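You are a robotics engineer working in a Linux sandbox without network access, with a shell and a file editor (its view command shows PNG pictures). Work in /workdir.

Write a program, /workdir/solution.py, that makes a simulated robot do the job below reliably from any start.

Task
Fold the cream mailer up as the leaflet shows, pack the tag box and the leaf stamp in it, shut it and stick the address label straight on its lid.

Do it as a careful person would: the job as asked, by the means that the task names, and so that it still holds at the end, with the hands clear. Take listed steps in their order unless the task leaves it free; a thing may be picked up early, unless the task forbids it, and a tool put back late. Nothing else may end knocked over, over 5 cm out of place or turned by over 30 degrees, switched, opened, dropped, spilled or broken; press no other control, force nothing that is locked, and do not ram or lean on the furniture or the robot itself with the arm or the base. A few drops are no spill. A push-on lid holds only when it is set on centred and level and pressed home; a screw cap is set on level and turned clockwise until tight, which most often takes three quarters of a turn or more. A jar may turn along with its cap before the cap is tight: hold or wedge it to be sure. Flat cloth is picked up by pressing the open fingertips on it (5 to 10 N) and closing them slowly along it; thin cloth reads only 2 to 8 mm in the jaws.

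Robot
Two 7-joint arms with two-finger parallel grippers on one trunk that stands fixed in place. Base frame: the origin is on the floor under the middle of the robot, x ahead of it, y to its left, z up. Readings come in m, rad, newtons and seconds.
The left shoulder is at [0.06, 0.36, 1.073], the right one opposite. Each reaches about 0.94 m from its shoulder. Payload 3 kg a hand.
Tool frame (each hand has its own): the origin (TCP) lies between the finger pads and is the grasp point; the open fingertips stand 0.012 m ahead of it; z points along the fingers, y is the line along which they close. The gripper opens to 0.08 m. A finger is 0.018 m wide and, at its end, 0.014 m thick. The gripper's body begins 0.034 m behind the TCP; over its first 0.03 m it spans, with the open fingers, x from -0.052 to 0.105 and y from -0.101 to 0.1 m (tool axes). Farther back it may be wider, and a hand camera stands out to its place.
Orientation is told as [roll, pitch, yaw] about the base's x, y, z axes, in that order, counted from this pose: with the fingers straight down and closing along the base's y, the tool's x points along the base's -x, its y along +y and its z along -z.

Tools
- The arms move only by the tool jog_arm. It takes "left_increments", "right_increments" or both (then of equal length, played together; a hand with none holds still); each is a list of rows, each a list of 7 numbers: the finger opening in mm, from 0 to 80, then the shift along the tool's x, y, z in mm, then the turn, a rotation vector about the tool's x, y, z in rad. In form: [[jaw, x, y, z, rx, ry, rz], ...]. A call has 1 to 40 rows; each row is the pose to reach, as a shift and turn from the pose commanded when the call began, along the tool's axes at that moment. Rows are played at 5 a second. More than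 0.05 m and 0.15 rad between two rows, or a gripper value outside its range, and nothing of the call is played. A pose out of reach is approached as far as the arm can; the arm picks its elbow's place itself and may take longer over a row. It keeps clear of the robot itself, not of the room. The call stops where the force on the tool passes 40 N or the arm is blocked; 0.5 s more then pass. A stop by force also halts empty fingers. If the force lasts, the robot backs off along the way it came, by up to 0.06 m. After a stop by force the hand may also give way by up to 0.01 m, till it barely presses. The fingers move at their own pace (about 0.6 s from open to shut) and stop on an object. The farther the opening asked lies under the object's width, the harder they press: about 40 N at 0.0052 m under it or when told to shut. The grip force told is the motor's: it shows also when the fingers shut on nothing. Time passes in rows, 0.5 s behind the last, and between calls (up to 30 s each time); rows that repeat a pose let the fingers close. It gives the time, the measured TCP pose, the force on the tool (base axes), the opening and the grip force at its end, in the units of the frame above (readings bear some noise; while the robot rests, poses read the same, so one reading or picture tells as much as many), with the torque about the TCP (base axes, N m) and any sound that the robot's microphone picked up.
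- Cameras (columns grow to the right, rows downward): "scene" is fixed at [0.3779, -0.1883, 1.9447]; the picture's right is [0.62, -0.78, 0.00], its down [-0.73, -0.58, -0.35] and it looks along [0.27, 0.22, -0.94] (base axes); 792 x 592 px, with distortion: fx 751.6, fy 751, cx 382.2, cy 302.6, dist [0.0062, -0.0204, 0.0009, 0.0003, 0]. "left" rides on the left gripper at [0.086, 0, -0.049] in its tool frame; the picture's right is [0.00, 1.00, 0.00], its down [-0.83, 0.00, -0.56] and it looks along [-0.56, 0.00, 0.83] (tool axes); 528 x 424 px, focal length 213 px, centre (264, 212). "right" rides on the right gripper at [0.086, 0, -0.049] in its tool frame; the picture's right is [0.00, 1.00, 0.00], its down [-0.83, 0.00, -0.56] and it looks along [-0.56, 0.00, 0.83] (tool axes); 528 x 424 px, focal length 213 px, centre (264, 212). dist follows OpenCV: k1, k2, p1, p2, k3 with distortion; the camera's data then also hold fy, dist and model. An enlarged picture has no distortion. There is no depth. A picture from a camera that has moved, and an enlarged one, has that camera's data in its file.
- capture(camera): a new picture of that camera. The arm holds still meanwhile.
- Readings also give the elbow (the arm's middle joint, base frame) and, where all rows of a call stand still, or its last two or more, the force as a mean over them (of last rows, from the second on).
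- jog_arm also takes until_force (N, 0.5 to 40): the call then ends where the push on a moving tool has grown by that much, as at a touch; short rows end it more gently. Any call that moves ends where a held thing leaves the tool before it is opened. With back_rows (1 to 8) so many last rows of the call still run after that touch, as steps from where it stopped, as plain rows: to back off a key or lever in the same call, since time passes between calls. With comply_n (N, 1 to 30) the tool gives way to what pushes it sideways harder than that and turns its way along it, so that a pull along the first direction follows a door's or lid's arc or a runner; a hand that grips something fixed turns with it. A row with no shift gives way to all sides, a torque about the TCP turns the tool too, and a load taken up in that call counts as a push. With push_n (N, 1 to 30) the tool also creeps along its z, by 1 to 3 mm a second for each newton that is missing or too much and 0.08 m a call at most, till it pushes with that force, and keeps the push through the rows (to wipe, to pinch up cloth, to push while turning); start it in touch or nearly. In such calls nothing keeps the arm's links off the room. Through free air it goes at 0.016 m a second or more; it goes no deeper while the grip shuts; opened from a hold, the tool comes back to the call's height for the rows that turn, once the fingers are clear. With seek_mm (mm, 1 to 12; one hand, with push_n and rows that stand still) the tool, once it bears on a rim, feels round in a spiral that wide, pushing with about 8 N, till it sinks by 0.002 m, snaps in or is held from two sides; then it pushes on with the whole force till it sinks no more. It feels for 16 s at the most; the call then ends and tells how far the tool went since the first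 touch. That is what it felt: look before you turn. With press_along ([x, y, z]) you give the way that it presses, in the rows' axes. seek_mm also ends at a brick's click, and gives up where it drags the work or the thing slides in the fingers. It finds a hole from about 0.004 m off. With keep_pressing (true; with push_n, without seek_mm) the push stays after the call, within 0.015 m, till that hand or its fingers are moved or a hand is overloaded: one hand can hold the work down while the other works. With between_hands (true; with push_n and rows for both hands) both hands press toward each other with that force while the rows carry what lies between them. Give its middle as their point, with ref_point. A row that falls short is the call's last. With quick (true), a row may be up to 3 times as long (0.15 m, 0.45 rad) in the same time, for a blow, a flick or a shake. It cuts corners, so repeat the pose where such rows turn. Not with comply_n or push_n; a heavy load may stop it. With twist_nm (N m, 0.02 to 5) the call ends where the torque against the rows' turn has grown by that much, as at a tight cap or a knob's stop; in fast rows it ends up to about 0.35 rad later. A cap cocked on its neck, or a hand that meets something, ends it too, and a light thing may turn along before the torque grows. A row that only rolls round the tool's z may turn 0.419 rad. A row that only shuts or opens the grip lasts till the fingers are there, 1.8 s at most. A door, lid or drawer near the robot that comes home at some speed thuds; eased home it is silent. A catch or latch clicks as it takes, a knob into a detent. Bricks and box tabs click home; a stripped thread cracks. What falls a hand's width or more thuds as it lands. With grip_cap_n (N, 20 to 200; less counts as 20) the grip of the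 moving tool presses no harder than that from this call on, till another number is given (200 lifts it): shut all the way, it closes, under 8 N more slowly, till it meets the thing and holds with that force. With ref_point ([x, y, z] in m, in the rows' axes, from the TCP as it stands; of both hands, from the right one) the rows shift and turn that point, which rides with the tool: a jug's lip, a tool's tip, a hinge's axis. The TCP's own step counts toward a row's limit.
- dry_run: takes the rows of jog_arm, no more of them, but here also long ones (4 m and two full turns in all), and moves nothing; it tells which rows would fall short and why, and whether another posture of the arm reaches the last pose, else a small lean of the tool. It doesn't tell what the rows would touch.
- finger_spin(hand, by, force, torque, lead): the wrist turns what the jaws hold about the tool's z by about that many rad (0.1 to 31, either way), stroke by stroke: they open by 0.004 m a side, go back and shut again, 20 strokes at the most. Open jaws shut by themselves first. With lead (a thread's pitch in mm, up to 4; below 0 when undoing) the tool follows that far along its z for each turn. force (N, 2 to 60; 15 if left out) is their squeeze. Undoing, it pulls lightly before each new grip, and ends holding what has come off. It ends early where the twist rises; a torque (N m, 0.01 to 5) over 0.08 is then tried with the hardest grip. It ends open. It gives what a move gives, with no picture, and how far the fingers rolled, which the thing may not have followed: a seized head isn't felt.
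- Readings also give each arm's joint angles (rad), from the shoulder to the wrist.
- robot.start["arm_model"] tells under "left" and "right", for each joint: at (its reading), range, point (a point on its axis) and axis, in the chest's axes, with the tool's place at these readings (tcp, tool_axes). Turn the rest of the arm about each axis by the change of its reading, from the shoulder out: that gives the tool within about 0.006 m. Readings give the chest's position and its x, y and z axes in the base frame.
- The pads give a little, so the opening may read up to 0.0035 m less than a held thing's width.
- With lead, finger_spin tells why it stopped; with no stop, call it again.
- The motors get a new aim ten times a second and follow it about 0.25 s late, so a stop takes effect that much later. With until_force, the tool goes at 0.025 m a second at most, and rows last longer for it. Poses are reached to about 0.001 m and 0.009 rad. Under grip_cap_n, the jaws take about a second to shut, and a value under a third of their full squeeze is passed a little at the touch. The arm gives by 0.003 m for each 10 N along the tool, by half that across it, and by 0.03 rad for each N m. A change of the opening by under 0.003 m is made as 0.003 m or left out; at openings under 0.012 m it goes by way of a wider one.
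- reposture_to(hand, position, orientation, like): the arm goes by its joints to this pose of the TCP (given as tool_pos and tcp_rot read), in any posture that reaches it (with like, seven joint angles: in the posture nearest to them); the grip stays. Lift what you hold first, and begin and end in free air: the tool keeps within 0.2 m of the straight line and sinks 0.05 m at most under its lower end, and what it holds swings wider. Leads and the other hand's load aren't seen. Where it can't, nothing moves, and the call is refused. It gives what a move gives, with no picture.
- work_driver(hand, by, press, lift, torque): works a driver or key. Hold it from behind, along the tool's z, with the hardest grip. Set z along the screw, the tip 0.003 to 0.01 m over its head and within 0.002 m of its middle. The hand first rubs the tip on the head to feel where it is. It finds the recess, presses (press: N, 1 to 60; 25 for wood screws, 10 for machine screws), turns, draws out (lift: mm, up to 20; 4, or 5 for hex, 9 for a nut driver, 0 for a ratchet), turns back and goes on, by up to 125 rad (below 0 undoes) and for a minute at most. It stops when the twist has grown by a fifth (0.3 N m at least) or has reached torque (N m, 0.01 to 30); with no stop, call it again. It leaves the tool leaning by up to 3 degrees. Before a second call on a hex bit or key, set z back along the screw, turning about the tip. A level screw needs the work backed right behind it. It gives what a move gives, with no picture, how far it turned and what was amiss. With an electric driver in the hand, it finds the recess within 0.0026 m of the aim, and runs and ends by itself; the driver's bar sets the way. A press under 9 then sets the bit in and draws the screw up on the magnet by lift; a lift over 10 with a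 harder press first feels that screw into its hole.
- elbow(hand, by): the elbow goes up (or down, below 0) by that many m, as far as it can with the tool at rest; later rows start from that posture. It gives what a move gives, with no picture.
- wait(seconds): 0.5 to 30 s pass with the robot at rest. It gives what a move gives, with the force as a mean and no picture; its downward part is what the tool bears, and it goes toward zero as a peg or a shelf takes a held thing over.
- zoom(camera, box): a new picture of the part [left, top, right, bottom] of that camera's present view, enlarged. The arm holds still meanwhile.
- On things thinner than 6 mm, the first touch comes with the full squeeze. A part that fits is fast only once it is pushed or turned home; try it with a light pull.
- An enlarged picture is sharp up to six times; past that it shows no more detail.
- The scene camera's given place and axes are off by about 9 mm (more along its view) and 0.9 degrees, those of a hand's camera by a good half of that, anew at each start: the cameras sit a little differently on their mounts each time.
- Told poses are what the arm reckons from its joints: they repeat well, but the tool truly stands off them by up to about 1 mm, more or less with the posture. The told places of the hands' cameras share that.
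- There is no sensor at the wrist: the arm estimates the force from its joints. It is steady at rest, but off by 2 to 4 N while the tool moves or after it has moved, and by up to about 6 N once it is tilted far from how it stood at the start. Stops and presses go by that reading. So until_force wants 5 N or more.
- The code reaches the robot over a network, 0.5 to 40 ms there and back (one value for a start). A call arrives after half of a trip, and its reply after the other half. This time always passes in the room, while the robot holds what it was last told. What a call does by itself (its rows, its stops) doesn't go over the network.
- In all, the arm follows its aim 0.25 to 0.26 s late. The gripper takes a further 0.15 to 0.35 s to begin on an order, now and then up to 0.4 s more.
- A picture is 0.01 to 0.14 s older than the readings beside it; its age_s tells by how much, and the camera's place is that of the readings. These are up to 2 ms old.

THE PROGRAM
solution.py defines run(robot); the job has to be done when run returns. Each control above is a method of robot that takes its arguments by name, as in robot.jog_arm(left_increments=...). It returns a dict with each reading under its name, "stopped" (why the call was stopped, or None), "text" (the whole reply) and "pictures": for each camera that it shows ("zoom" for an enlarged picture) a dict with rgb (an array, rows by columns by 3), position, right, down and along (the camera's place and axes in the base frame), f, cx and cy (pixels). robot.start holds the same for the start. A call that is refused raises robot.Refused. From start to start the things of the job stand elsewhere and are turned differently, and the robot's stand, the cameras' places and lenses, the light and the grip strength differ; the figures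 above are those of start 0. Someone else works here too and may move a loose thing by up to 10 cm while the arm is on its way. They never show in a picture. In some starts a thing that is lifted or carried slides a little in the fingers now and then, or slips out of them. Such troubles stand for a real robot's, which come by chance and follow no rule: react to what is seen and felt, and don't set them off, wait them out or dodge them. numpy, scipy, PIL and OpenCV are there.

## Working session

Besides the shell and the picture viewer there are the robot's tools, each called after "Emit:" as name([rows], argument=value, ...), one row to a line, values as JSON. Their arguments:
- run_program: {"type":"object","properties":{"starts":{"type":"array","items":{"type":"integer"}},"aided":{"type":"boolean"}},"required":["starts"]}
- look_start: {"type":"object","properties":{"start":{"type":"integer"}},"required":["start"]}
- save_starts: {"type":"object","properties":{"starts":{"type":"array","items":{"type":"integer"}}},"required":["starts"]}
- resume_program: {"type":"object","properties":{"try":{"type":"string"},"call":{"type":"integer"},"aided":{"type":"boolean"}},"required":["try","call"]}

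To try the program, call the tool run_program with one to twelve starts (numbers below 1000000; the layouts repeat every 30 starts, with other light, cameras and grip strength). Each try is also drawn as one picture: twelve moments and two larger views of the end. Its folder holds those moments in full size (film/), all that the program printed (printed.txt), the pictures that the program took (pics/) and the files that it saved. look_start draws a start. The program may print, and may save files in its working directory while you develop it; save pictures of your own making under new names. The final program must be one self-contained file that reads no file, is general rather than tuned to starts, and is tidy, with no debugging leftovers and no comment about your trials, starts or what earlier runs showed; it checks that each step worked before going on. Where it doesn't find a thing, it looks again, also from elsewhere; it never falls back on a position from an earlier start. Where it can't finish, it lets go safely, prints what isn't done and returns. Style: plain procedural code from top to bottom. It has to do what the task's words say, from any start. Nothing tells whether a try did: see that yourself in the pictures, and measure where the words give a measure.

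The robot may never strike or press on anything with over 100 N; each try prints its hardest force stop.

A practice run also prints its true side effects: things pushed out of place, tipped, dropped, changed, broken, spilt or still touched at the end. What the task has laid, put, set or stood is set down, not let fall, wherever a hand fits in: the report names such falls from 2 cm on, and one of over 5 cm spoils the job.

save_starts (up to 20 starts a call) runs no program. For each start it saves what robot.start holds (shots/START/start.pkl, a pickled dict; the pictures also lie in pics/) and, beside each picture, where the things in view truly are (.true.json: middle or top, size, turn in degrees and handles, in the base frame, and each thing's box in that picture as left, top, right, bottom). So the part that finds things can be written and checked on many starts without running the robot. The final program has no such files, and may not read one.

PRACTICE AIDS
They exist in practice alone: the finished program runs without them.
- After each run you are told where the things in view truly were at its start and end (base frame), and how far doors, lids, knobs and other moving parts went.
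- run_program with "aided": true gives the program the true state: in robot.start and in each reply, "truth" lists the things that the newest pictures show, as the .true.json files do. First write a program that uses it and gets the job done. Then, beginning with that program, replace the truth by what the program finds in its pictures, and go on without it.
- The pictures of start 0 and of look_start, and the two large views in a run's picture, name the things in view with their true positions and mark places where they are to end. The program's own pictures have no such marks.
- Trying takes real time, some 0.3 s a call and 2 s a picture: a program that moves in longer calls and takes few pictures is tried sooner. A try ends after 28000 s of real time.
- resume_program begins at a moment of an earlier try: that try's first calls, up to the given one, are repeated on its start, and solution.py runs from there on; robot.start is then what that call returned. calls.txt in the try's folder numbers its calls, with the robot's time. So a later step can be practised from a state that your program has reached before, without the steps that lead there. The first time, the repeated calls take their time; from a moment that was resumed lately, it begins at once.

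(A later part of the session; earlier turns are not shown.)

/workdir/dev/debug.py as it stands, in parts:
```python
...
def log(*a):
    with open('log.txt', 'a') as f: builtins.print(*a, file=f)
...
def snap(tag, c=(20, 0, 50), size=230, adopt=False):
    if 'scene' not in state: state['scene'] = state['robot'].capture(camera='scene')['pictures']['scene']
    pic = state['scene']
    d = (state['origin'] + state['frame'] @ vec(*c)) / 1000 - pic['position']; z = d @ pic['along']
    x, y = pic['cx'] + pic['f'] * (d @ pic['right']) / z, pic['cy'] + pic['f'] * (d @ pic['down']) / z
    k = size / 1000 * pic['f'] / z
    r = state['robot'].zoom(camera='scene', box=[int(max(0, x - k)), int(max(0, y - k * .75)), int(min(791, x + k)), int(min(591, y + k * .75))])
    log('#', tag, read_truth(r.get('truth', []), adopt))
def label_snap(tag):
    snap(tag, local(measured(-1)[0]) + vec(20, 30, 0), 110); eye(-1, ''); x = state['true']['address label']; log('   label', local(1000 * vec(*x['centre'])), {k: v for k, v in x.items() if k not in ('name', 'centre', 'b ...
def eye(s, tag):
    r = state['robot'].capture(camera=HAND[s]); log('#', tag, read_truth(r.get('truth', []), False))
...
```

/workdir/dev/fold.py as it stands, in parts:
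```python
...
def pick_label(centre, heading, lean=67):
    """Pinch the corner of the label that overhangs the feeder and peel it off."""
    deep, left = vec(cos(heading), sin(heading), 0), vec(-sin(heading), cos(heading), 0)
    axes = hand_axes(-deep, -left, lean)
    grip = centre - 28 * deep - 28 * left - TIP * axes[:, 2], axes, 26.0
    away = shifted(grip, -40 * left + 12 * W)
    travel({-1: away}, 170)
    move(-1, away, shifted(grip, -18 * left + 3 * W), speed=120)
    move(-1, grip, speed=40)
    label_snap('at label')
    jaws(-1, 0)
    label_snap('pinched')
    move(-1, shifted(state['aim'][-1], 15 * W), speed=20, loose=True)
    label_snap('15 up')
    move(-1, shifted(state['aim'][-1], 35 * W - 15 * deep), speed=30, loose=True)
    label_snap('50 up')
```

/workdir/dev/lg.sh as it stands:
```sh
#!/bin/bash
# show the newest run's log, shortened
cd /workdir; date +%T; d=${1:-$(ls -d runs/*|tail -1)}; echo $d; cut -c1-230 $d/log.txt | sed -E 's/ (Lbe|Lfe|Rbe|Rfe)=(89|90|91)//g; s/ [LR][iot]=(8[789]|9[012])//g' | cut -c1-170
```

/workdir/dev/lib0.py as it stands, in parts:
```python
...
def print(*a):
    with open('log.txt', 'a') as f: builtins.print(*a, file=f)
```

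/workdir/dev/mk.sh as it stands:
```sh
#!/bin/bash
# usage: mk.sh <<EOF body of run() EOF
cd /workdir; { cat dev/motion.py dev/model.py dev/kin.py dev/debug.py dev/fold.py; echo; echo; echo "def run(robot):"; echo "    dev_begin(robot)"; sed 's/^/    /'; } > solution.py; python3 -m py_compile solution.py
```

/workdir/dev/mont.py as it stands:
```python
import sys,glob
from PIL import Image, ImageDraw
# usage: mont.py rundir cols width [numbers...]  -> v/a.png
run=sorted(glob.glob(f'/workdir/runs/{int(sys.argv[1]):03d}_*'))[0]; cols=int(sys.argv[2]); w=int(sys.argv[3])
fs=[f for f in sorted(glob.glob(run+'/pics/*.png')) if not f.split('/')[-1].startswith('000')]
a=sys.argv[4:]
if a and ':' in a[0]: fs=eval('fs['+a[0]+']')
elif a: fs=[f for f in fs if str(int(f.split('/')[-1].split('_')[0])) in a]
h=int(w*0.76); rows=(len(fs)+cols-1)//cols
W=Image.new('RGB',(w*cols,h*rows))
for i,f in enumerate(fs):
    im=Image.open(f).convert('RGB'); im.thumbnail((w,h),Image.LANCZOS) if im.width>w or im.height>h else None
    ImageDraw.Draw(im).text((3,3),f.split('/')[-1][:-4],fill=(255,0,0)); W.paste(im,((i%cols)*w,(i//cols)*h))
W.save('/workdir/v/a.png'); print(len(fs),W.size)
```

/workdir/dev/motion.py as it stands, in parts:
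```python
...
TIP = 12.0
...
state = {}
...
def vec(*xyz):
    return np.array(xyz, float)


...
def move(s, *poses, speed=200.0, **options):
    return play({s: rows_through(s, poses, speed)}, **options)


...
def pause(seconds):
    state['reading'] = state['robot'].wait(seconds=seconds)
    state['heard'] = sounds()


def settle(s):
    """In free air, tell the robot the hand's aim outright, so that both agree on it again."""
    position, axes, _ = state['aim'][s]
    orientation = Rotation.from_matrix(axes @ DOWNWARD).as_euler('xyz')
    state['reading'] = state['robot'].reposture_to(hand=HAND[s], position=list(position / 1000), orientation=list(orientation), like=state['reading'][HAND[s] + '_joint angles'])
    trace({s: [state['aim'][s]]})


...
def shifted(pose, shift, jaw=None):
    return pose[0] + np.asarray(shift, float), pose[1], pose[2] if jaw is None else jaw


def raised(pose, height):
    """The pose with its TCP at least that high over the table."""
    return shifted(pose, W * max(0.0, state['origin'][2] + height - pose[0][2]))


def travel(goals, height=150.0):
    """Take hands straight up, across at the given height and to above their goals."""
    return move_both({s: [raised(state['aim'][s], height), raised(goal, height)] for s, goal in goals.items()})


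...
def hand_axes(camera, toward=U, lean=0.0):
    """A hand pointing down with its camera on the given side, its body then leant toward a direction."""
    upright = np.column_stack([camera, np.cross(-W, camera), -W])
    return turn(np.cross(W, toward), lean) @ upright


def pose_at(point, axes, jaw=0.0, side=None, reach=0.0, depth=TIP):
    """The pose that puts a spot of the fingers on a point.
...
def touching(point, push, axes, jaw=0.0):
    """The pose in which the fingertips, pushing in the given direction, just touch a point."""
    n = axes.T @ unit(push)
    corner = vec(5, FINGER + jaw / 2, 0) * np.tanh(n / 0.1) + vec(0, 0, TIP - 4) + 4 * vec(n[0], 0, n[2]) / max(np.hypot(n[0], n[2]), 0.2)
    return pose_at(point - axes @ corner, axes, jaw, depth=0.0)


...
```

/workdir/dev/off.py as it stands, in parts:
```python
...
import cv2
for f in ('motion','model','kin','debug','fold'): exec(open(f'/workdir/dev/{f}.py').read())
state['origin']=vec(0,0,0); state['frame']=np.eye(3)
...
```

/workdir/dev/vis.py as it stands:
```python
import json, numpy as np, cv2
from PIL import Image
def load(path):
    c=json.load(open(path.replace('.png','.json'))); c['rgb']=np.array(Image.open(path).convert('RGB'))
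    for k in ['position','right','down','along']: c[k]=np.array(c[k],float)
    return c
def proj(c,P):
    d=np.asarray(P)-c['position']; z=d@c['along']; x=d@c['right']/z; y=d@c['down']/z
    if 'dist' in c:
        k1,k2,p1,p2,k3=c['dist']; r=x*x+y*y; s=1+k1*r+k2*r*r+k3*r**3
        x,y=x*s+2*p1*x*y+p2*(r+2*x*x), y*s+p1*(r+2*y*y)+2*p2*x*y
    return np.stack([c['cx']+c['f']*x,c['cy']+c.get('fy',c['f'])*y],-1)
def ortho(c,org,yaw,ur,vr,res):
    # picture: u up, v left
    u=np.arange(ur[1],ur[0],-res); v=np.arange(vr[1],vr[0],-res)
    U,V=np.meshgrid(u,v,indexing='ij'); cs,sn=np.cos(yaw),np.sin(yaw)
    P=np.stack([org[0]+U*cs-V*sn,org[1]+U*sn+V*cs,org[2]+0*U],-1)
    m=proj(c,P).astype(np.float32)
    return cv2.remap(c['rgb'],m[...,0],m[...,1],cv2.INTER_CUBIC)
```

```bash
cd /workdir; dev/lg.sh | tail -n +22; python3 dev/mont.py 51 4 400 "-8:"
```

```text
  t577 R[ -40 -280  172]
  t580 L[-60 170 212]
# look d[ 2.  -0.1] dyaw -1.0 z0 tilt 0 Lwg=93 Rwg=95 tuck=76
# WINGS d[ 2.  -0.1] dyaw -1.0 z0 tilt 0 Lwg=93 Rwg=95 tuck=76
  t582 L[100   0 260] j61.4
  t584 L[ 68   0 181] j61.4
# roof start d[0. 0.] dyaw 0.2 z0 tilt 0 B=89 Lwg=93 Rwg=95 tuck=76
  t586 L[ 31   0 159] F[4 1 2] j58.6
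# roof 85 d[-2.  0.] dyaw 0.0 z0 tilt 0 B=91 F=90 Lwg=93 Rwg=95 lid=8 tuck=92
  t588 L[ 33   0 148] F[0 2 4] j48.7
# roof 112 d[-7.   0.1] dyaw 0.0 z0 tilt 0 B=91 F=90 Lwg=93 Rwg=95 lid=6 tuck=119
  t591 L[-29  -1  86] e[-1.1 -0.8  1.7] F[ 2 -2  5] j51.2
# roof tilt d[-13.   -0.8] dyaw 0.0 z0 tilt 0 B=91 F=90 Lwg=92 Rwg=95 lid=63 tuck=130
  t593 L[-35  -1  83] e[-0.1 -0.6  2.1] F[4 1 6] j62.9
# mid d[-13.   -0.8] dyaw 0.0 z0 tilt 0 B=91 F=90 Lwg=92 Rwg=95 lid=73 tuck=110
  t594 L[-43  -1  80] F[3 1 4] j79.4
# opened d[-15.   -0.7] dyaw 0.0 z0 tilt 0 B=91 F=90 Li=93 Lwg=92 Rwg=95 lid=80 tuck=98
  t596 L[-43  -1  71] e[ 0.2 -0.6  5.2] ea1.2 F[-2  3 15] j79.0
# pressed d[-15.   -0.7] dyaw 0.0 z0 tilt 0 B=91 F=89 Li=93 Lwg=92 Rwg=95 lid=92 tuck=88
  t604 L[-44   1 130] j79.4
# shut d[-15.    0.3] dyaw 0.0 z0 tilt 0 B=91 F=89 Li=93 Lwg=92 Rwg=95 lid=91 tuck=88
  t606 L[  0 249 212]
# end d[-15.    0.3] dyaw 0.2 z0 tilt 0 Li=93 Lwg=92 Rwg=95
  t615 R[  44 -490  171] j26.0
  t616 R[  43 -468   92] j26.0
  t617 R[  41 -449   90] j26.0
# at label d[0. 0.] dyaw -0.2 z0 tilt 0 B=91 Li=93 Lwg=92 lid=91
#  d[0. 0.] dyaw -0.2 z0 tilt 0 B=91 Li=93 Lwg=92 lid=91
   label [  66.3 -408.5   84. ] {'size': [0.084, 0.066, 0.0], 'yaw': -85.0, 'tilt': 0, 'foot_top_z': [0.824, 0.825]}
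  t619 R[  41 -449   93] e[0.3 0.2 4.1] F[-1  2 11]
# pinched d[0. 0.] dyaw -0.2 z0 tilt 0 B=91 Li=93 Lwg=92 lid=91
#  d[0. 0.] dyaw -0.2 z0 tilt 0 B=91 Li=93 Lwg=92 lid=91
   label [  66.3 -408.5   89. ] {'size': [0.084, 0.066, 0.0], 'yaw': -85.0, 'tilt': 0, 'foot_top_z': [0.824, 0.835]}
  t620 R[  41 -449  104]
# 15 up d[0. 0.] dyaw -0.2 z0 tilt 0 B=91 Li=93 Lwg=92 lid=91
#  d[0. 0.] dyaw -0.2 z0 tilt 0 B=91 Li=93 Lwg=92 lid=91
   label [  66.3 -409.5   94. ] {'size': [0.084, 0.066, 0.0], 'yaw': -85.0, 'tilt': 13, 'foot_top_z': [0.824, 0.845]}
  t622 R[  26 -450  139]
# 50 up d[0. 0.] dyaw -0.2 z0 tilt 0 B=91 Li=93 Lwg=92 lid=91
#  d[0. 0.] dyaw -0.2 z0 tilt 0 B=91 Li=93 Lwg=92 lid=91
   label [  51.2 -414.2  119. ] {'size': [0.084, 0.066, 0.0], 'yaw': -84.0, 'tilt': 30, 'foot_top_z': [0.836, 0.881]}
8 (1600, 608)
```

View /workdir/v/a.png

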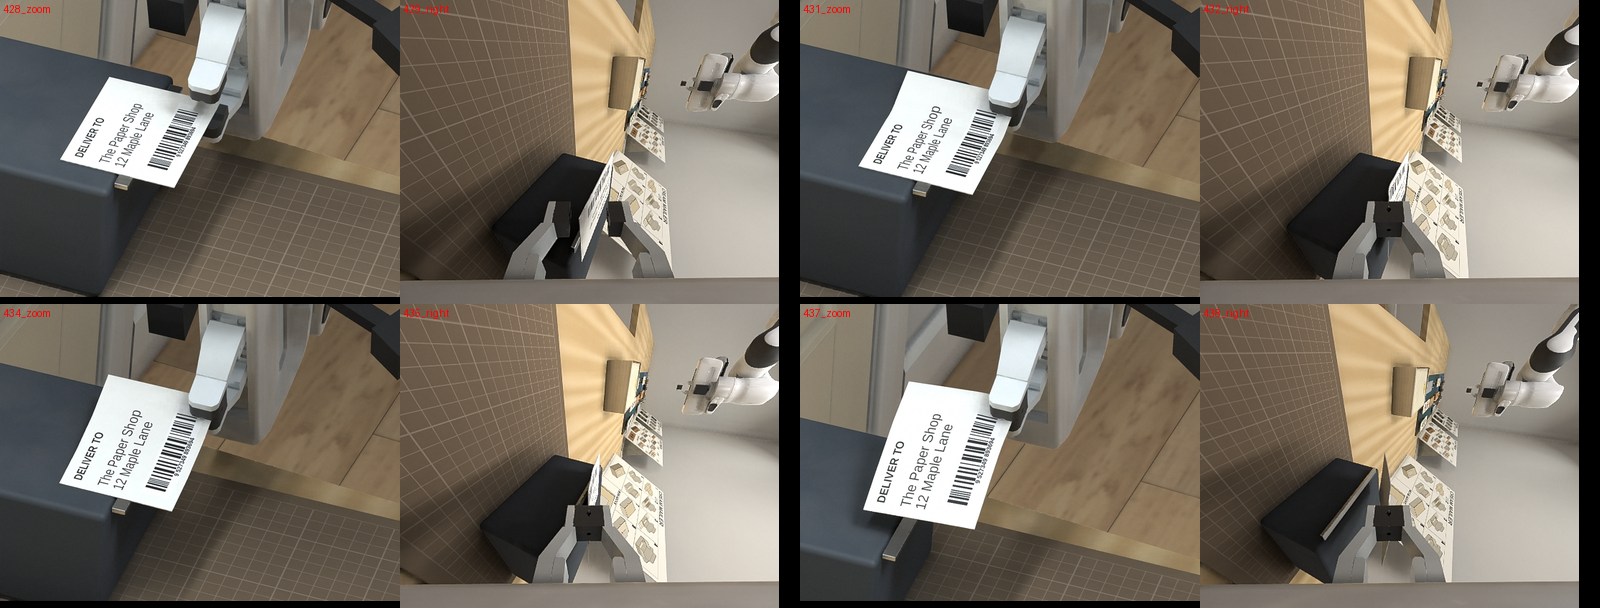

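```bash
cd /workdir
ls v | head -40; python3 - <<'E'
from PIL import Image
a=Image.open('runs/050_start2/pics/428_left.png').crop((360,210,528,424)).rotate(90,expand=True).resize((856,672),Image.LANCZOS); a.save('v/a.png')
E
tail -3 runs/051_start2/calls.txt
```

```text
a.png
b.png
m0.png
m1.png
383 621.9 s jog_arm
384 622.0 s zoom
385 622.0 s capture
```

View /workdir/v/a.png

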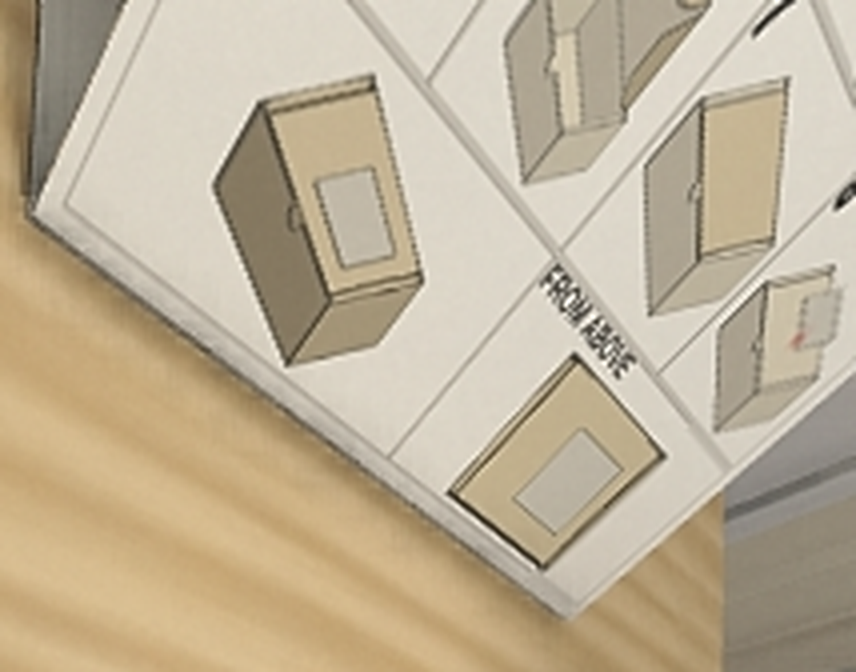

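```bash
cd /workdir; python3 - <<'E'
import cv2,numpy as np
H=cv2.getPerspectiveTransform(np.float32([(575,355),(665,455),(543,567),(452,492)]),np.float32([(60,94),(60,-94),(-60,-94),(-60,94)]))
H2=cv2.getPerspectiveTransform(np.float32([(575,355),(665,455),(543,567),(452,492)]),np.float32([(94,60),(94,-60),(-94,-60),(-94,60)]))
for h in (H,H2): print(cv2.perspectiveTransform(np.float32([[(585,430),(622,470),(556,535),(515,498)]]),h).round())
H=cv2.getPerspectiveTransform(np.float32([(262,100),(373,76),(422,280),(332,302)]),np.float32([(-60,94),(60,94),(60,-94),(-60,-94)]))
print(cv2.perspectiveTransform(np.float32([[(315,180),(373,169),(395,258),(342,268)]]),H).round())
s=open('dev/fold.py').read()
s=s.replace("grip = centre - 28 * deep - 28 * left - TIP * axes[:, 2], axes, 26.0","grip = centre - 28 * deep - 28 * left + 4.5 * W - TIP * axes[:, 2], axes, 26.0")
s+='''

def dab(s, u, v, axes, depth=3.5):
    spot = touching(vec(u, v, 61.7), -W, axes)
    move(s, shifted(spot, 6 * W), speed=120)
    move(s, shifted(spot, -depth * W), shifted(spot, -depth * W), speed=25, loose=True)


def lay_label():
    axes = hand_axes(-U, -V, 62)

    def held(v, w, jaw=0.0):
        return pose_at(vec(-27, v, w), axes, jaw, depth=0.0)

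    presser = hand_axes(V, V, 15)
    travel({-1: held(-46, 140), 1: pose_at(vec(0, 120, 130), presser)}, 160)
    move(-1, held(-46, 120), speed=100)
    label_snap('over')
    move(-1, held(-46, 111), held(-50, 100), held(-53.5, 88), speed=20, loose=True)
    label_snap('laid')
    move(1, pose_at(vec(0, 14, 100), presser))
    dab(1, 0, 14, presser)
    label_snap('dabbed')
    move(-1, held(-54, 92, 10), held(-54, 92, 10), held(-54, 92, 10), loose=True)
    label_snap('opened')
    move(-1, held(-80, 94, 10), speed=20, loose=True)
    label_snap('out')
    move(-1, held(-160, 140, 10), held(-260, 160, 10))
    move(1, shifted(state['aim'][1], 12 * W))
    label_snap('free')
    for v in (8, -10, -30, -50):
        dab(1, 0, v, hand_axes(-U))
        move(1, shifted(state['aim'][1], 12 * W))
    move(1, raised(state['aim'][1], 150), pose_at(vec(0, 200, 150), hand_axes(-U)))
'''
open('dev/fold.py','w').write(s)
E
dev/mk.sh <<'E'
lay_label()
snap('end', size=130); pause(5); eye(1,'end'); log(state['true']['address label'])
E
```

```text
[[[ 34.  16.]
  [ 33. -65.]
  [-34. -69.]
  [-33.  20.]]]
[[[ 53.  10.]
  [ 51. -42.]
  [-53. -44.]
  [-52.  13.]]]
[[[-33.  24.]
  [ 35.  22.]
  [ 33. -65.]
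  [-34. -62.]]]
```

Emit:
resume_program(try="051_start2", call=385, aided=true)

```text
start 2: the program ran to its end; ended at 661 s after 40 calls; force stops 1, the hardest at 40 N; side effects: none; picture: runs/052_start2/film.png
truly, at the start (base frame, m): cream mailer middle [0.508, 0.133, 0.741], turned -90.0 degrees; tag box middle [0.445, -0.241, 0.757], turned 5.0 degrees; cream mailer inside top [0.512, 0.133, 0.743], turned -90.0 degrees; leaf stamp middle [0.454, -0.341, 0.758], turned -81.0 degrees; address label middle [0.58, -0.279, 0.824], turned -85.0 degrees; label feeder middle [0.63, -0.275, 0.786], turned -85.0 degrees; brown project board middle [0.544, -0.283, 0.744], turned -85.0 degrees; cream mailer right outer wall middle [0.508, 0.01, 0.741], turned to -0.0 degrees (shut 90.0, open 0.0); cream mailer back wall middle [0.597, 0.132, 0.741], turned to -0.0 degrees (shut 90.0, open 0.0); cream mailer front wall middle [0.42, 0.133, 0.741], turned to 0.0 degrees (shut 90.0, open 0.0); cream mailer right wall top middle [0.508, -0.023, 0.741], turned to 0.0 degrees (shut 90.0, open 0.0); cream mailer right back ear middle [0.595, 0.016, 0.741], turned to 0.0 degrees (shut 90.0, open 0.0); cream mailer right front ear middle [0.421, 0.017, 0.741], turned to -0.0 degrees (shut 90.0, open 0.0); cream mailer right inner wall middle [0.508, -0.055, 0.741], turned to 0.0 degrees (shut 90.0, open 0.0); cream mailer left outer wall middle [0.509, 0.256, 0.741], turned to -0.0 degrees (shut 90.0, open 0.0); cream mailer lid middle [0.684, 0.132, 0.741], turned to -0.0 degrees (shut 90.0, open 0.0)
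truly, at the end (base frame, m): address label middle [0.506, 0.111, 0.8], turned -87.0 degrees; cream mailer left wall top middle [0.503, 0.22, 0.801], turned to 86.6 degrees (shut 90.0, open 0.0); cream mailer left outer wall middle [0.503, 0.223, 0.771], turned to 89.5 degrees (shut 90.0, open 0.0); cream mailer left inner wall middle [0.503, 0.216, 0.772], turned to 92.7 degrees (shut 90.0, open 0.0); cream mailer left lid wing middle [0.504, 0.211, 0.776], turned to 92.5 degrees (shut 90.0, open 0.0); cream mailer right wall top middle [0.507, 0.039, 0.801], turned to 87.1 degrees (shut 90.0, open 0.0); cream mailer right outer wall middle [0.507, 0.036, 0.771], turned to 89.5 degrees (shut 90.0, open 0.0); cream mailer lid middle [0.506, 0.13, 0.798], turned to 91.5 degrees (shut 90.0, open 0.0); brown project board middle [0.544, -0.283, 0.744], turned -85.0 degrees; felt pad middle [0.527, 0.513, 0.764], turned -90.0 degrees; label feeder middle [0.63, -0.275, 0.786], turned -85.0 degrees; cream mailer back wall middle [0.564, 0.131, 0.771], turned to 90.8 degrees (shut 90.0, open 0.0); cream mailer tuck flap middle [0.449, 0.128, 0.77], turned to 88.1 degrees (shut 90.0, open 0.0); cream mailer front wall middle [0.446, 0.128, 0.771], turned to 89.4 degrees (shut 90.0, open 0.0); red leaf blotter middle [0.625, 0.513, 0.764], turned -90.0 degrees; green leaf blotter middle [0.723, 0.513, 0.764], turned -90.0 degrees
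truly, parts that move: cream mailer right outer wall turns from 90 (shut) to 0 (open) degrees: -0 at the start, -0 to 90.4 on the way, 89.5 at the end; cream mailer back wall turns from 90 (shut) to 0 (open) degrees: -0 at the start, -0 to 91.3 on the way, 90.8 at the end; cream mailer front wall turns from 90 (shut) to 0 (open) degrees: 0 at the start, 0 to 90.1 on the way, 89.4 at the end; cream mailer right wall top turns from 90 (shut) to 0 (open) degrees: 0 at the start, 0 to 88.7 on the way, 87.1 at the end; cream mailer right back ear turns from 90 (shut) to 0 (open) degrees: 0 at the start, 0 to 90 on the way, 89.5 at the end; cream mailer right front ear turns from 90 (shut) to 0 (open) degrees: -0 at the start, -0 to 89.5 on the way, 89.5 at the end; cream mailer right inner wall turns from 90 (shut) to 0 (open) degrees: 0 at the start, 0 to 92.2 on the way, 92.2 at the end; cream mailer left outer wall turns from 90 (shut) to 0 (open) degrees: -0 at the start, -0 to 89.5 on the way, 89.5 at the end
```

```bash
cd /workdir; dev/lg.sh | grep -v '^#  d'; python3 dev/mont.py 52 5 320 "-14:"
```

```text
18:38:55
runs/052_start2
# begin d[0. 0.] dyaw 0.0 z0 tilt 0 B=91 Li=93 Lwg=92 lid=91
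  t626 R[-27 -47 159] L[  0 123 160]
  t627 R[-28 -46 119]
# over d[0. 0.] dyaw 0.0 z0 tilt 0 B=91 F=89 Lwg=92 Rwg=95 lid=91 tuck=88
   label [ -0.2 -13.   95. ] {'size': [0.084, 0.066, 0.0], 'yaw': -88.0, 'tilt': 35, 'foot_top_z': [0.81, 0.861]}
  t630 R[-28 -54  87]
# laid d[0. 0.] dyaw 0.0 z0 tilt 0 B=91 F=89 Rwg=95 lid=91 tuck=88
   label [  0.7 -16.   74. ] {'size': [0.084, 0.066, 0.0], 'yaw': -88.0, 'tilt': 19, 'foot_top_z': [0.799, 0.83]}
  t632 L[  0  19 112] e[-0.5  1.4  0. ]
  t633 L[-1 13 80] e[-1.   1.4 -0.3]
  t634 L[-1 12 74] e[-0.7  0.8  3.2] F[-3 -2 12] (rF[ 4  4 -2])
# dabbed d[-0. -1.] dyaw 0.0 z0 tilt 0 B=91 F=89 Lwg=92 Rwg=95 lid=91 tuck=88
   label [  0.7 -16.   74. ] {'size': [0.084, 0.066, 0.0], 'yaw': -89.0, 'tilt': 33, 'foot_top_z': [0.798, 0.83]}
  t635 R[-28 -55  91] j10.2 (lF[-2 -2 10])
# opened d[-0.1 -3. ] dyaw 0.0 z0 tilt 0 B=91 F=89 Lwg=92 Rwg=95 lid=92 tuck=88
   label [ -0.3 -17.   74. ] {'size': [0.084, 0.066, 0.0], 'yaw': -88.0, 'tilt': 24, 'foot_top_z': [0.798, 0.83]}
  t637 R[-28 -80  94] j10.2 (lF[-2 -2 10])
# out d[-0.1 -3. ] dyaw 0.0 z0 tilt 0 B=91 F=89 Lwg=92 Rwg=95 lid=92 tuck=88
   label [  0.6 -21.   60. ] {'size': [0.084, 0.066, 0.0], 'yaw': -87.0, 'tilt': 2, 'foot_top_z': [0.798, 0.802]}
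  t640 R[ -27 -260  160] j10.2 (lF[-2 -2 10])
  t640 L[-1 13 83] e[-0.7  2.  -0. ]
# free d[-0. -2.] dyaw 0.0 z0 tilt 0 B=91 F=89 Li=93 Lwg=92 Rwg=95 lid=92 tuck=88
   label [  0.6 -21.   60. ] {'size': [0.084, 0.066, 0.0], 'yaw': -87.0, 'tilt': 2, 'foot_top_z': [0.798, 0.802]}
  t643 L[-1 10 80] e[-0.5  1.5  0.5]
  t644 L[ 0  9 72] e[-0.   1.4  2.3] F[-2  1  7]
  t645 L[-1 10 82] e[-0.6  2.2 -0.2]
  t646 L[ 0 -9 80] e[-0.4  1.4 -0. ]
  t647 L[-1 -9 73] e[-0.8  1.2  2.5] j6.5 stopped in row 3 (left hand): force 40 N
  t648 L[-1 -8 84]
  t649 L[  0 -30  79]
  t650 L[  0 -30  72] e[0.2 0.3 2.3] F[-2  0  7]
  t650 L[  0 -30  82]
  t651 L[  0 -49  80]
  t652 L[  0 -50  73] e[0.4 0.4 2.4] F[1 2 7]
  t653 L[  0 -50  82]
  t655 L[  0 200 162]
# end d[0. 2.] dyaw 0.2 z0 tilt 0 Li=93 Lwg=92 Rwg=95 lid=92
# end  B=91 F=89 Li=93 Lwg=92 lid=92 tuck=88
{'name': 'address label', 'centre': [0.506, 0.111, 0.8], 'size': [0.084, 0.066, 0.0], 'yaw': -87.0, 'tilt': 2, 'foot_top_z': [0.798, 0.802]}
14 (1600, 729)
```

View /workdir/v/a.png

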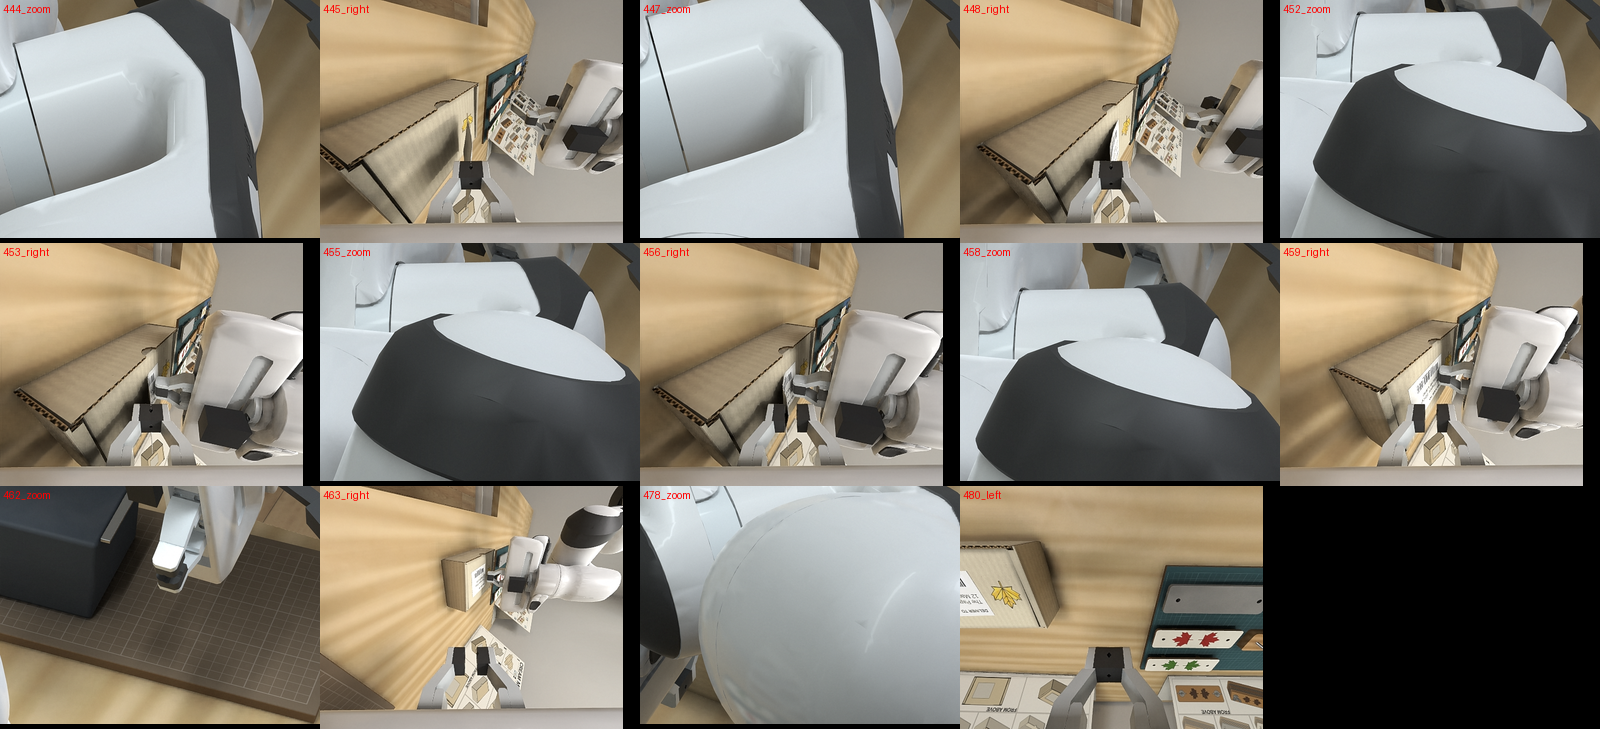

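```bash
cd /workdir
python3 - <<'E'
import json,glob,pickle,numpy as np
names=set()
for k in range(30):
    T={}
    for f in sorted(glob.glob(f'shots/{k}/pics/*.true.json')):
        for t in json.load(open(f))['things']: T[t['name']]=t
    names|=set(T)
    st=pickle.load(open(f'shots/{k}/start.pkl','rb'))
    g=lambda n:(f"({T[n]['centre'][0]*1000:.0f},{T[n]['centre'][1]*1000:4.0f},{(T[n]['yaw']+(0 if n in('tag box',) else 90)+180)%360-180:4.0f})" if n in T else '-')
    print(k,g('cream mailer'),'brd',g('brown project board'),'tag',g('tag box'),'st',g('leaf stamp'),'lab',g('address label'),'mat',g('teal project board'),'ch',np.round(np.array(st['chest position'])*1000).astype(int), round(np.degrees(np.arctan2(st['chest axes'][0][1],st['chest axes'][0][0])),1))
print([n for n in names if not n.startswith('cream')])
E
python3 - <<'E'
import sys; sys.path.insert(0,'/workdir/dev')
from vis import *
ims=[]
for k in (0,3,5,8,13,16,17,22,26,29):
    c=load(f'/workdir/shots/{k}/pics/000_scene.png'); im=ortho(c,(0,0,.74),0,(.3,1.1),(-.45,.7),.0036).copy(); cv2.putText(im,str(k),(4,16),0,.6,(255,0,0),2); ims.append(im)
Image.fromarray(np.vstack([np.hstack(ims[:5]),np.hstack(ims[5:])])).save('/workdir/v/a.png')
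E
```

```text
0 (639, 223,  -1) brd - tag (802,-265, 175) st (811,-166, 179) lab (676,-203, 175) mat - ch [   0    0 1073] 0.0
1 (600, 258, -19) brd - tag (619,-143,   2) st (622,-243,   6) lab (751,-189,   2) mat - ch [   0    0 1073] 0.0
2 (508, 133,   0) brd (544,-283,   5) tag (445,-241,   5) st (454,-341,   9) lab (580,-279,   5) mat - ch [   0    0 1073] 0.0
3 (480, 143, -16) brd (578,-286,  -6) tag (489,-227,  -6) st (479,-326,  -2) lab (614,-289,  -6) mat - ch [   0    0 1073] 0.0
4 (596, 200, -19) brd (705,-228,  -4) tag (614,-172,  -4) st (606,-271,   0) lab (741,-231,  -4) mat - ch [   0    0 1073] 0.0
5 (521, 138,   5) brd (607,-296,  -1) tag (514,-243,  -1) st (511,-343,   3) lab (643,-296,  -1) mat - ch [   0    0 1073] 0.0
6 (583, 132,   1) brd - tag (490,-222,   0) st (490,-322,   4) lab (621,-271,   0) mat - ch [   0    0 1073] 0.0
7 (600, 258,  -9) brd (735,-131,   2) tag (639, -84,   2) st (642,-184,   6) lab (771,-130,   2) mat - ch [   0    0 1073] 0.0
8 (572, 272, -14) brd (655,-125,  -2) tag (562, -73,  -2) st (559,-173,   2) lab (691,-126,  -2) mat - ch [   0    0 1073] 0.0
9 (507, 199,  15) brd (611,-224,   2) tag (514,-177,   2) st (517,-277,   6) lab (647,-223,   2) mat - ch [   0    0 1073] 0.0
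10 (611, 179,  -6) brd (664,-228,   0) tag (568,-179,   0) st (569,-279,   4) lab (700,-228,   0) mat - ch [   0    0 1073] 0.0
11 (541, 250,  -1) brd (599,-190,   1) tag (503,-142,   1) st (505,-242,   5) lab (635,-189,   1) mat - ch [   0    0 1073] 0.0
12 (486, 166, -10) brd (621,-233,   3) tag (523,-189,   3) st (529,-289,   7) lab (657,-231,   3) mat - ch [   0    0 1073] 0.0
13 (559, 347,  -8) brd (586, -87,  -5) tag (496, -30,  -5) st (488,-130,  -1) lab (622, -90,  -5) mat - ch [   0    0 1073] 0.0
14 (563, 238,   0) brd (600,-175,   2) tag (503,-128,   2) st (506,-228,   6) lab (636,-173,   2) mat - ch [   0    0 1073] 0.0
15 (546, 131, -10) brd - tag (500,-218,  -4) st (494,-318,   0) lab (628,-276,  -4) mat - ch [   0    0 1073] 0.0
16 (573, 319,  -1) brd (703, -85,  -2) tag (610, -32,  -2) st (606,-132,   2) lab (738, -87,  -2) mat - ch [   0    0 1073] 0.0
17 (658, 192,  26) brd (727,-229,   1) tag (632,-180,   1) st (633,-280,   5) lab (763,-229,   1) mat - ch [   0    0 1073] 0.0
18 (547, 300,   8) brd - tag (533, -93,   0) st (532,-193,   4) lab (664,-144,   0) mat - ch [   0    0 1073] 0.0
19 (565, 262,   3) brd (663,-140,  -4) tag (571, -84,  -4) st (565,-184,   0) lab (699,-142,  -4) mat - ch [   0    0 1073] 0.0
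20 (526, 169,  -5) brd (597,-222,   0) tag (502,-172,   0) st (502,-272,   4) lab (633,-222,   0) mat - ch [   0    0 1073] 0.0
21 (585, 201,   0) brd (642,-221,  -2) tag (548,-168,  -2) st (545,-268,   2) lab (678,-222,  -2) mat - ch [   0    0 1073] 0.0
22 (516, 194, -13) brd (602,-227,  -4) tag (510,-171,  -4) st (504,-271,   0) lab (638,-230,  -4) mat - ch [   0    0 1073] 0.0
23 (526, 196,  23) brd - tag (491,-200,  -1) st (489,-300,   3) lab (621,-252,  -1) mat - ch [   0    0 1073] 0.0
24 (622, 266,   4) brd (696,-141,   4) tag (597, -99,   4) st (605,-198,   8) lab (731,-138,   4) mat - ch [   0    0 1073] 0.0
25 (505, 295, -16) brd (587,-139,   2) tag (490, -92,   2) st (493,-192,   6) lab (623,-138,   2) mat - ch [   0    0 1073] 0.0
26 (454, 276,  13) brd (609,-117,   0) tag (515, -66,   0) st (514,-166,   4) lab (645,-117,   0) mat - ch [   0    0 1073] 0.0
27 (481, 222,   6) brd (547,-197,  -1) tag (453,-145,  -1) st (451,-245,   3) lab (583,-198,  -1) mat - ch [   0    0 1073] 0.0
28 (579, 137, -10) brd (637,-282,   5) tag (538,-241,   5) st (547,-340,   9) lab (673,-279,   5) mat - ch [   0    0 1073] 0.0
29 (652, 299,  30) brd (705,-133,  -4) tag (614, -77,  -4) st (607,-176,   0) lab (741,-136,  -4) mat - ch [   0    0 1073] 0.0
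['brown project board', 'address label', 'leaf stamp', 'label feeder', 'mailer leaflet', 'tag box']
```

View /workdir/v/a.png

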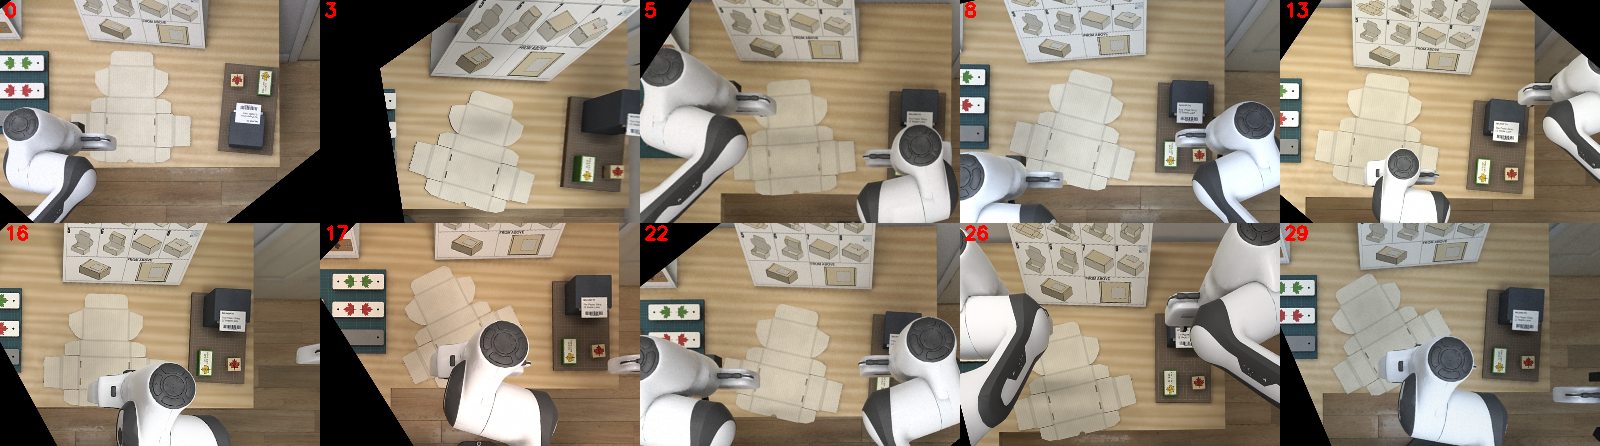

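```bash
cd /workdir; sed -n '/^def run/,$p' runs/042_*/solution.py; head -14 runs/042_*/log.txt | cut -c1-150; sed -n '/^def run/,$p' runs/043_*/solution.py;  sed -n '/^def run/,$p' runs/044_*/solution.py; python3 - <<'E'
import sys,json,glob; sys.path.insert(0,'/workdir/dev')
from vis import *
for k in range(30):
    T={}
    for f in sorted(glob.glob(f'shots/{k}/pics/*.true.json')):
        for t in json.load(open(f))['things']: T[t['name']]=t
    c=load(f'/workdir/shots/{k}/pics/000_scene.png'); m=T['cream mailer']['centre']
    im=ortho(c,(0,0,.74),0,(.25,1.1),(m[1]-.25,m[1]+.2),.002).astype(float); ok=im.sum(2)>0
    wood=(im[...,2]/(im[...,0]+1)<.66)&(im[...,0]>np.percentile(im[...,0],75)*.72)
    fr=wood.sum(1)/np.maximum(ok.sum(1),1); x=np.arange(1.1,.25,-.002)[:len(fr)]
    e=x[np.where(fr>.12)[0].max()]
    print(k,'x',m[0],'edge %.3f'%e, 'by',T['address label']['centre'][1], (T['mailer leaflet']['centre'],T['mailer leaflet']['size'],T['mailer leaflet']['yaw']) if 'mailer leaflet' in T else '', end=' | ' if k%2==0 else '\n')
E
```

```text
def run(robot):
    dev_begin(robot)
    state['arm_log']=True
    fold_front_ear(-1)
    snap('Rfe', adopt=True)
    travel({1: pose_at(vec(120,90,0), hand_axes(-U,U,20),34), -1: pose_at(vec(62,-200,0), hand_axes(-V,-V,48),64)}, 190)
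    swing_back_wall(1, 0, 58, 46)
    snap('stage1'); pause(3)
    jaws(1,34); snap('rel')
    swing_back_wall(1, 30, 86, 46)
    snap('stage2')
    hold_lid(-1); snap('lid held')
    move(-1, shifted(state['aim'][-1], -8*W), speed=15); snap('down')
    let_go(1, 34, 60); snap('handed')
    roll_over(1)
# begin d[0. 0.] dyaw 0.0 z0 tilt 0 Lbe=91
  t79 L[-59  57 102] e[ 0.3  0.2 -8.5] j30.1 R[ -84 -128  110] e[ 0.   1.3 -0.5] sw2/0.7,0.3,-1.8 sw3/0.1,0.4,-0.9 arms228(3.9,3.9)
  t80 L[-59  57  41] e[-0.3 -0.1 -8.4] j30.1 sw6/0.9,0.2,-2.0 sw3/0.1,0.4,-0.9 arms227(1.9,3.8)
  t81 L[-59  57  41] e[-0.3 -0.  -8.5] sw6/0.9,0.2,-2.0 sw3/0.1,0.4,-0.9 arms227(1.9,3.8)
# gripped d[-1. -0.] dyaw 0.0 z1 tilt 0 Lbe=91 Li=39
  t82 R[ -85 -128   45] e[-0.3  1.6  0.2] sw6/0.9,0.2,-2.0 sw4/0.2,0.2,-1.0 arms227(3.9,3.9)
  t86 R[-26 -65  44] e[-0.4  1.7 -0.1] sw6/0.9,0.2,-2.0 sw6/0.0,0.4,-0.8 arms167(3.9,3.9)
# ear flat d[-1. -0.] dyaw 0.0 z1 tilt 0 Li=39
  t100 R[ -38 -114  109] e[-0.3  0.8 -1.4] sw6/0.9,0.2,-2.0 sw5/0.0,0.4,-0.9 arms223(3.9,3.9)
  t101 L[-59  57  41] e[-0.2  0.1 -8.5] j26.0 sw6/0.9,0.2,-2.0 sw5/0.0,0.4,-0.9 arms223(3.8,3.9)
  t103 L[-58  72  99] e[ 1.3 -0.1 -8.5] j26.0 sw2/0.7,0.3,-1.9 sw5/0.0,0.4,-0.9 arms227(3.9,3.9)
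# ear set d[-1. -0.] dyaw 0.0 z1 tilt 0 Lbe=91 Li=39
# Rfe d[-1. -0.] dyaw 0.0 z1 tilt 0 Lbe=91 Li=39
  t108 L[125  91 180] e[ 0.5  1.3 -9.6] j34.1 R[  62 -207  190] e[-0.2  1.5  0.1] j64.5 sw2/0.0,1.3,0.2 sw7/1.2,0.7,-2.2 arms386(3.9,3.9)
def run(robot):
    dev_begin(robot)
    fold_front_ear(-1)
    let_go(1, 26, 60)
    fold_front_ear(1)
    travel({1: pose_at(vec(120,90,0), hand_axes(-U,U,20),34)}, 130)
    swing_back_wall(1, 0, 58, 46)
    snap('stage1'); pause(3)
    jaws(1,34); snap('rel')
    swing_back_wall(1, 28, 86, 46)
    snap('stage2')
    let_go(-1, 26, 60)
    travel({-1: pose_at(vec(30,-200,0), hand_axes(-V,-V,48),64)}, 190)
    hold_lid(-1); snap('lid held')
    move(-1, shifted(state['aim'][-1], -8*W), speed=15); snap('down')
    let_go(1, 34, 60); snap('handed')
    roll_over(1)
def run(robot):
    dev_begin(robot)
    swing_back_wall(1, 20, 89, 50)
    snap('stage2')
    let_go(-1, 26, 60)
    travel({-1: pose_at(vec(30,-200,0), hand_axes(-V,-V,48),64)}, 190)
    hold_lid(-1); snap('lid held')
    move(-1, shifted(state['aim'][-1], -11*W), speed=15); snap('down')
    let_go(1, 34, 60); snap('handed')
    roll_over(1)Traceback (most recent call last):
  File "<stdin>", line 11, in <module>
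    return umr_maximum(a, axis, None, out, keepdims, initial, where)
ValueError: zero-size array to reduction operation maximum which has no identity
```

```bash
cd /workdir; python3 - <<'E'
import sys,json,glob; sys.path.insert(0,'/workdir/dev')
from vis import *
for k in range(30):
    T={}
    for f in sorted(glob.glob(f'shots/{k}/pics/*.true.json')):
        for t in json.load(open(f))['things']: T[t['name']]=t
    c=load(f'/workdir/shots/{k}/pics/000_scene.png'); m=T['cream mailer']['centre']
    im=ortho(c,(0,0,.74),0,(.25,1.1),(m[1]-.35,m[1]+.3),.002).astype(float); ok=im.sum(2)>0
    r=im[...,2]/(im[...,0]+1); w=(r<np.percentile(r[ok],30)+.05)&ok
    wood=w&(im[...,0]>np.percentile(im[...,0][w],75)*.76)
    fr=wood.sum(1)/np.maximum(ok.sum(1),1); x=np.arange(1.1,.25,-.002)[:len(fr)]
    e=x[np.where(fr>.15)[0].max()]
    print(k,'x',m[0],'edge %.3f'%e, 'by',T['address label']['centre'][1], (T['mailer leaflet']['centre'],T['mailer leaflet']['size'],T['mailer leaflet']['yaw']) if 'mailer leaflet' in T else '', end=' | ' if k%2==0 else '\n')
E
grep -l "drag" runs/*/solution.py | head -3
```

```text
0 x 0.639 edge 0.500 by -0.203  | 1 x 0.6 edge 0.426 by -0.189 
2 x 0.508 edge 0.280 by -0.279  | 3 x 0.48 edge 0.250 by -0.289 ([0.909, 0.075, 0.873], [0.42, 0.193, 0.265], -93.0)
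4 x 0.596 edge 0.438 by -0.231  | 5 x 0.521 edge 0.402 by -0.296 
6 x 0.583 edge 0.326 by -0.271  | 7 x 0.6 edge 0.388 by -0.13 
8 x 0.572 edge 0.434 by -0.126  | 9 x 0.507 edge 0.340 by -0.223 
10 x 0.611 edge 0.446 by -0.228  | 11 x 0.541 edge 0.404 by -0.189 
12 x 0.486 edge 0.338 by -0.231  | 13 x 0.559 edge 0.388 by -0.09 
14 x 0.563 edge 0.394 by -0.173  | 15 x 0.546 edge 0.376 by -0.276 
16 x 0.573 edge 0.440 by -0.087  | 17 x 0.658 edge 0.380 by -0.229 
18 x 0.547 edge 0.410 by -0.144  | 19 x 0.565 edge 0.456 by -0.142 
20 x 0.526 edge 0.364 by -0.222  | 21 x 0.585 edge 0.410 by -0.222 
22 x 0.516 edge 0.404 by -0.23  | 23 x 0.526 edge 0.362 by -0.252 
24 x 0.622 edge 0.496 by -0.138  | 25 x 0.505 edge 0.384 by -0.138 
26 x 0.454 edge 0.352 by -0.117  | 27 x 0.481 edge 0.364 by -0.198 
28 x 0.579 edge 0.444 by -0.279  | 29 x 0.652 edge 0.490 by -0.136 
```

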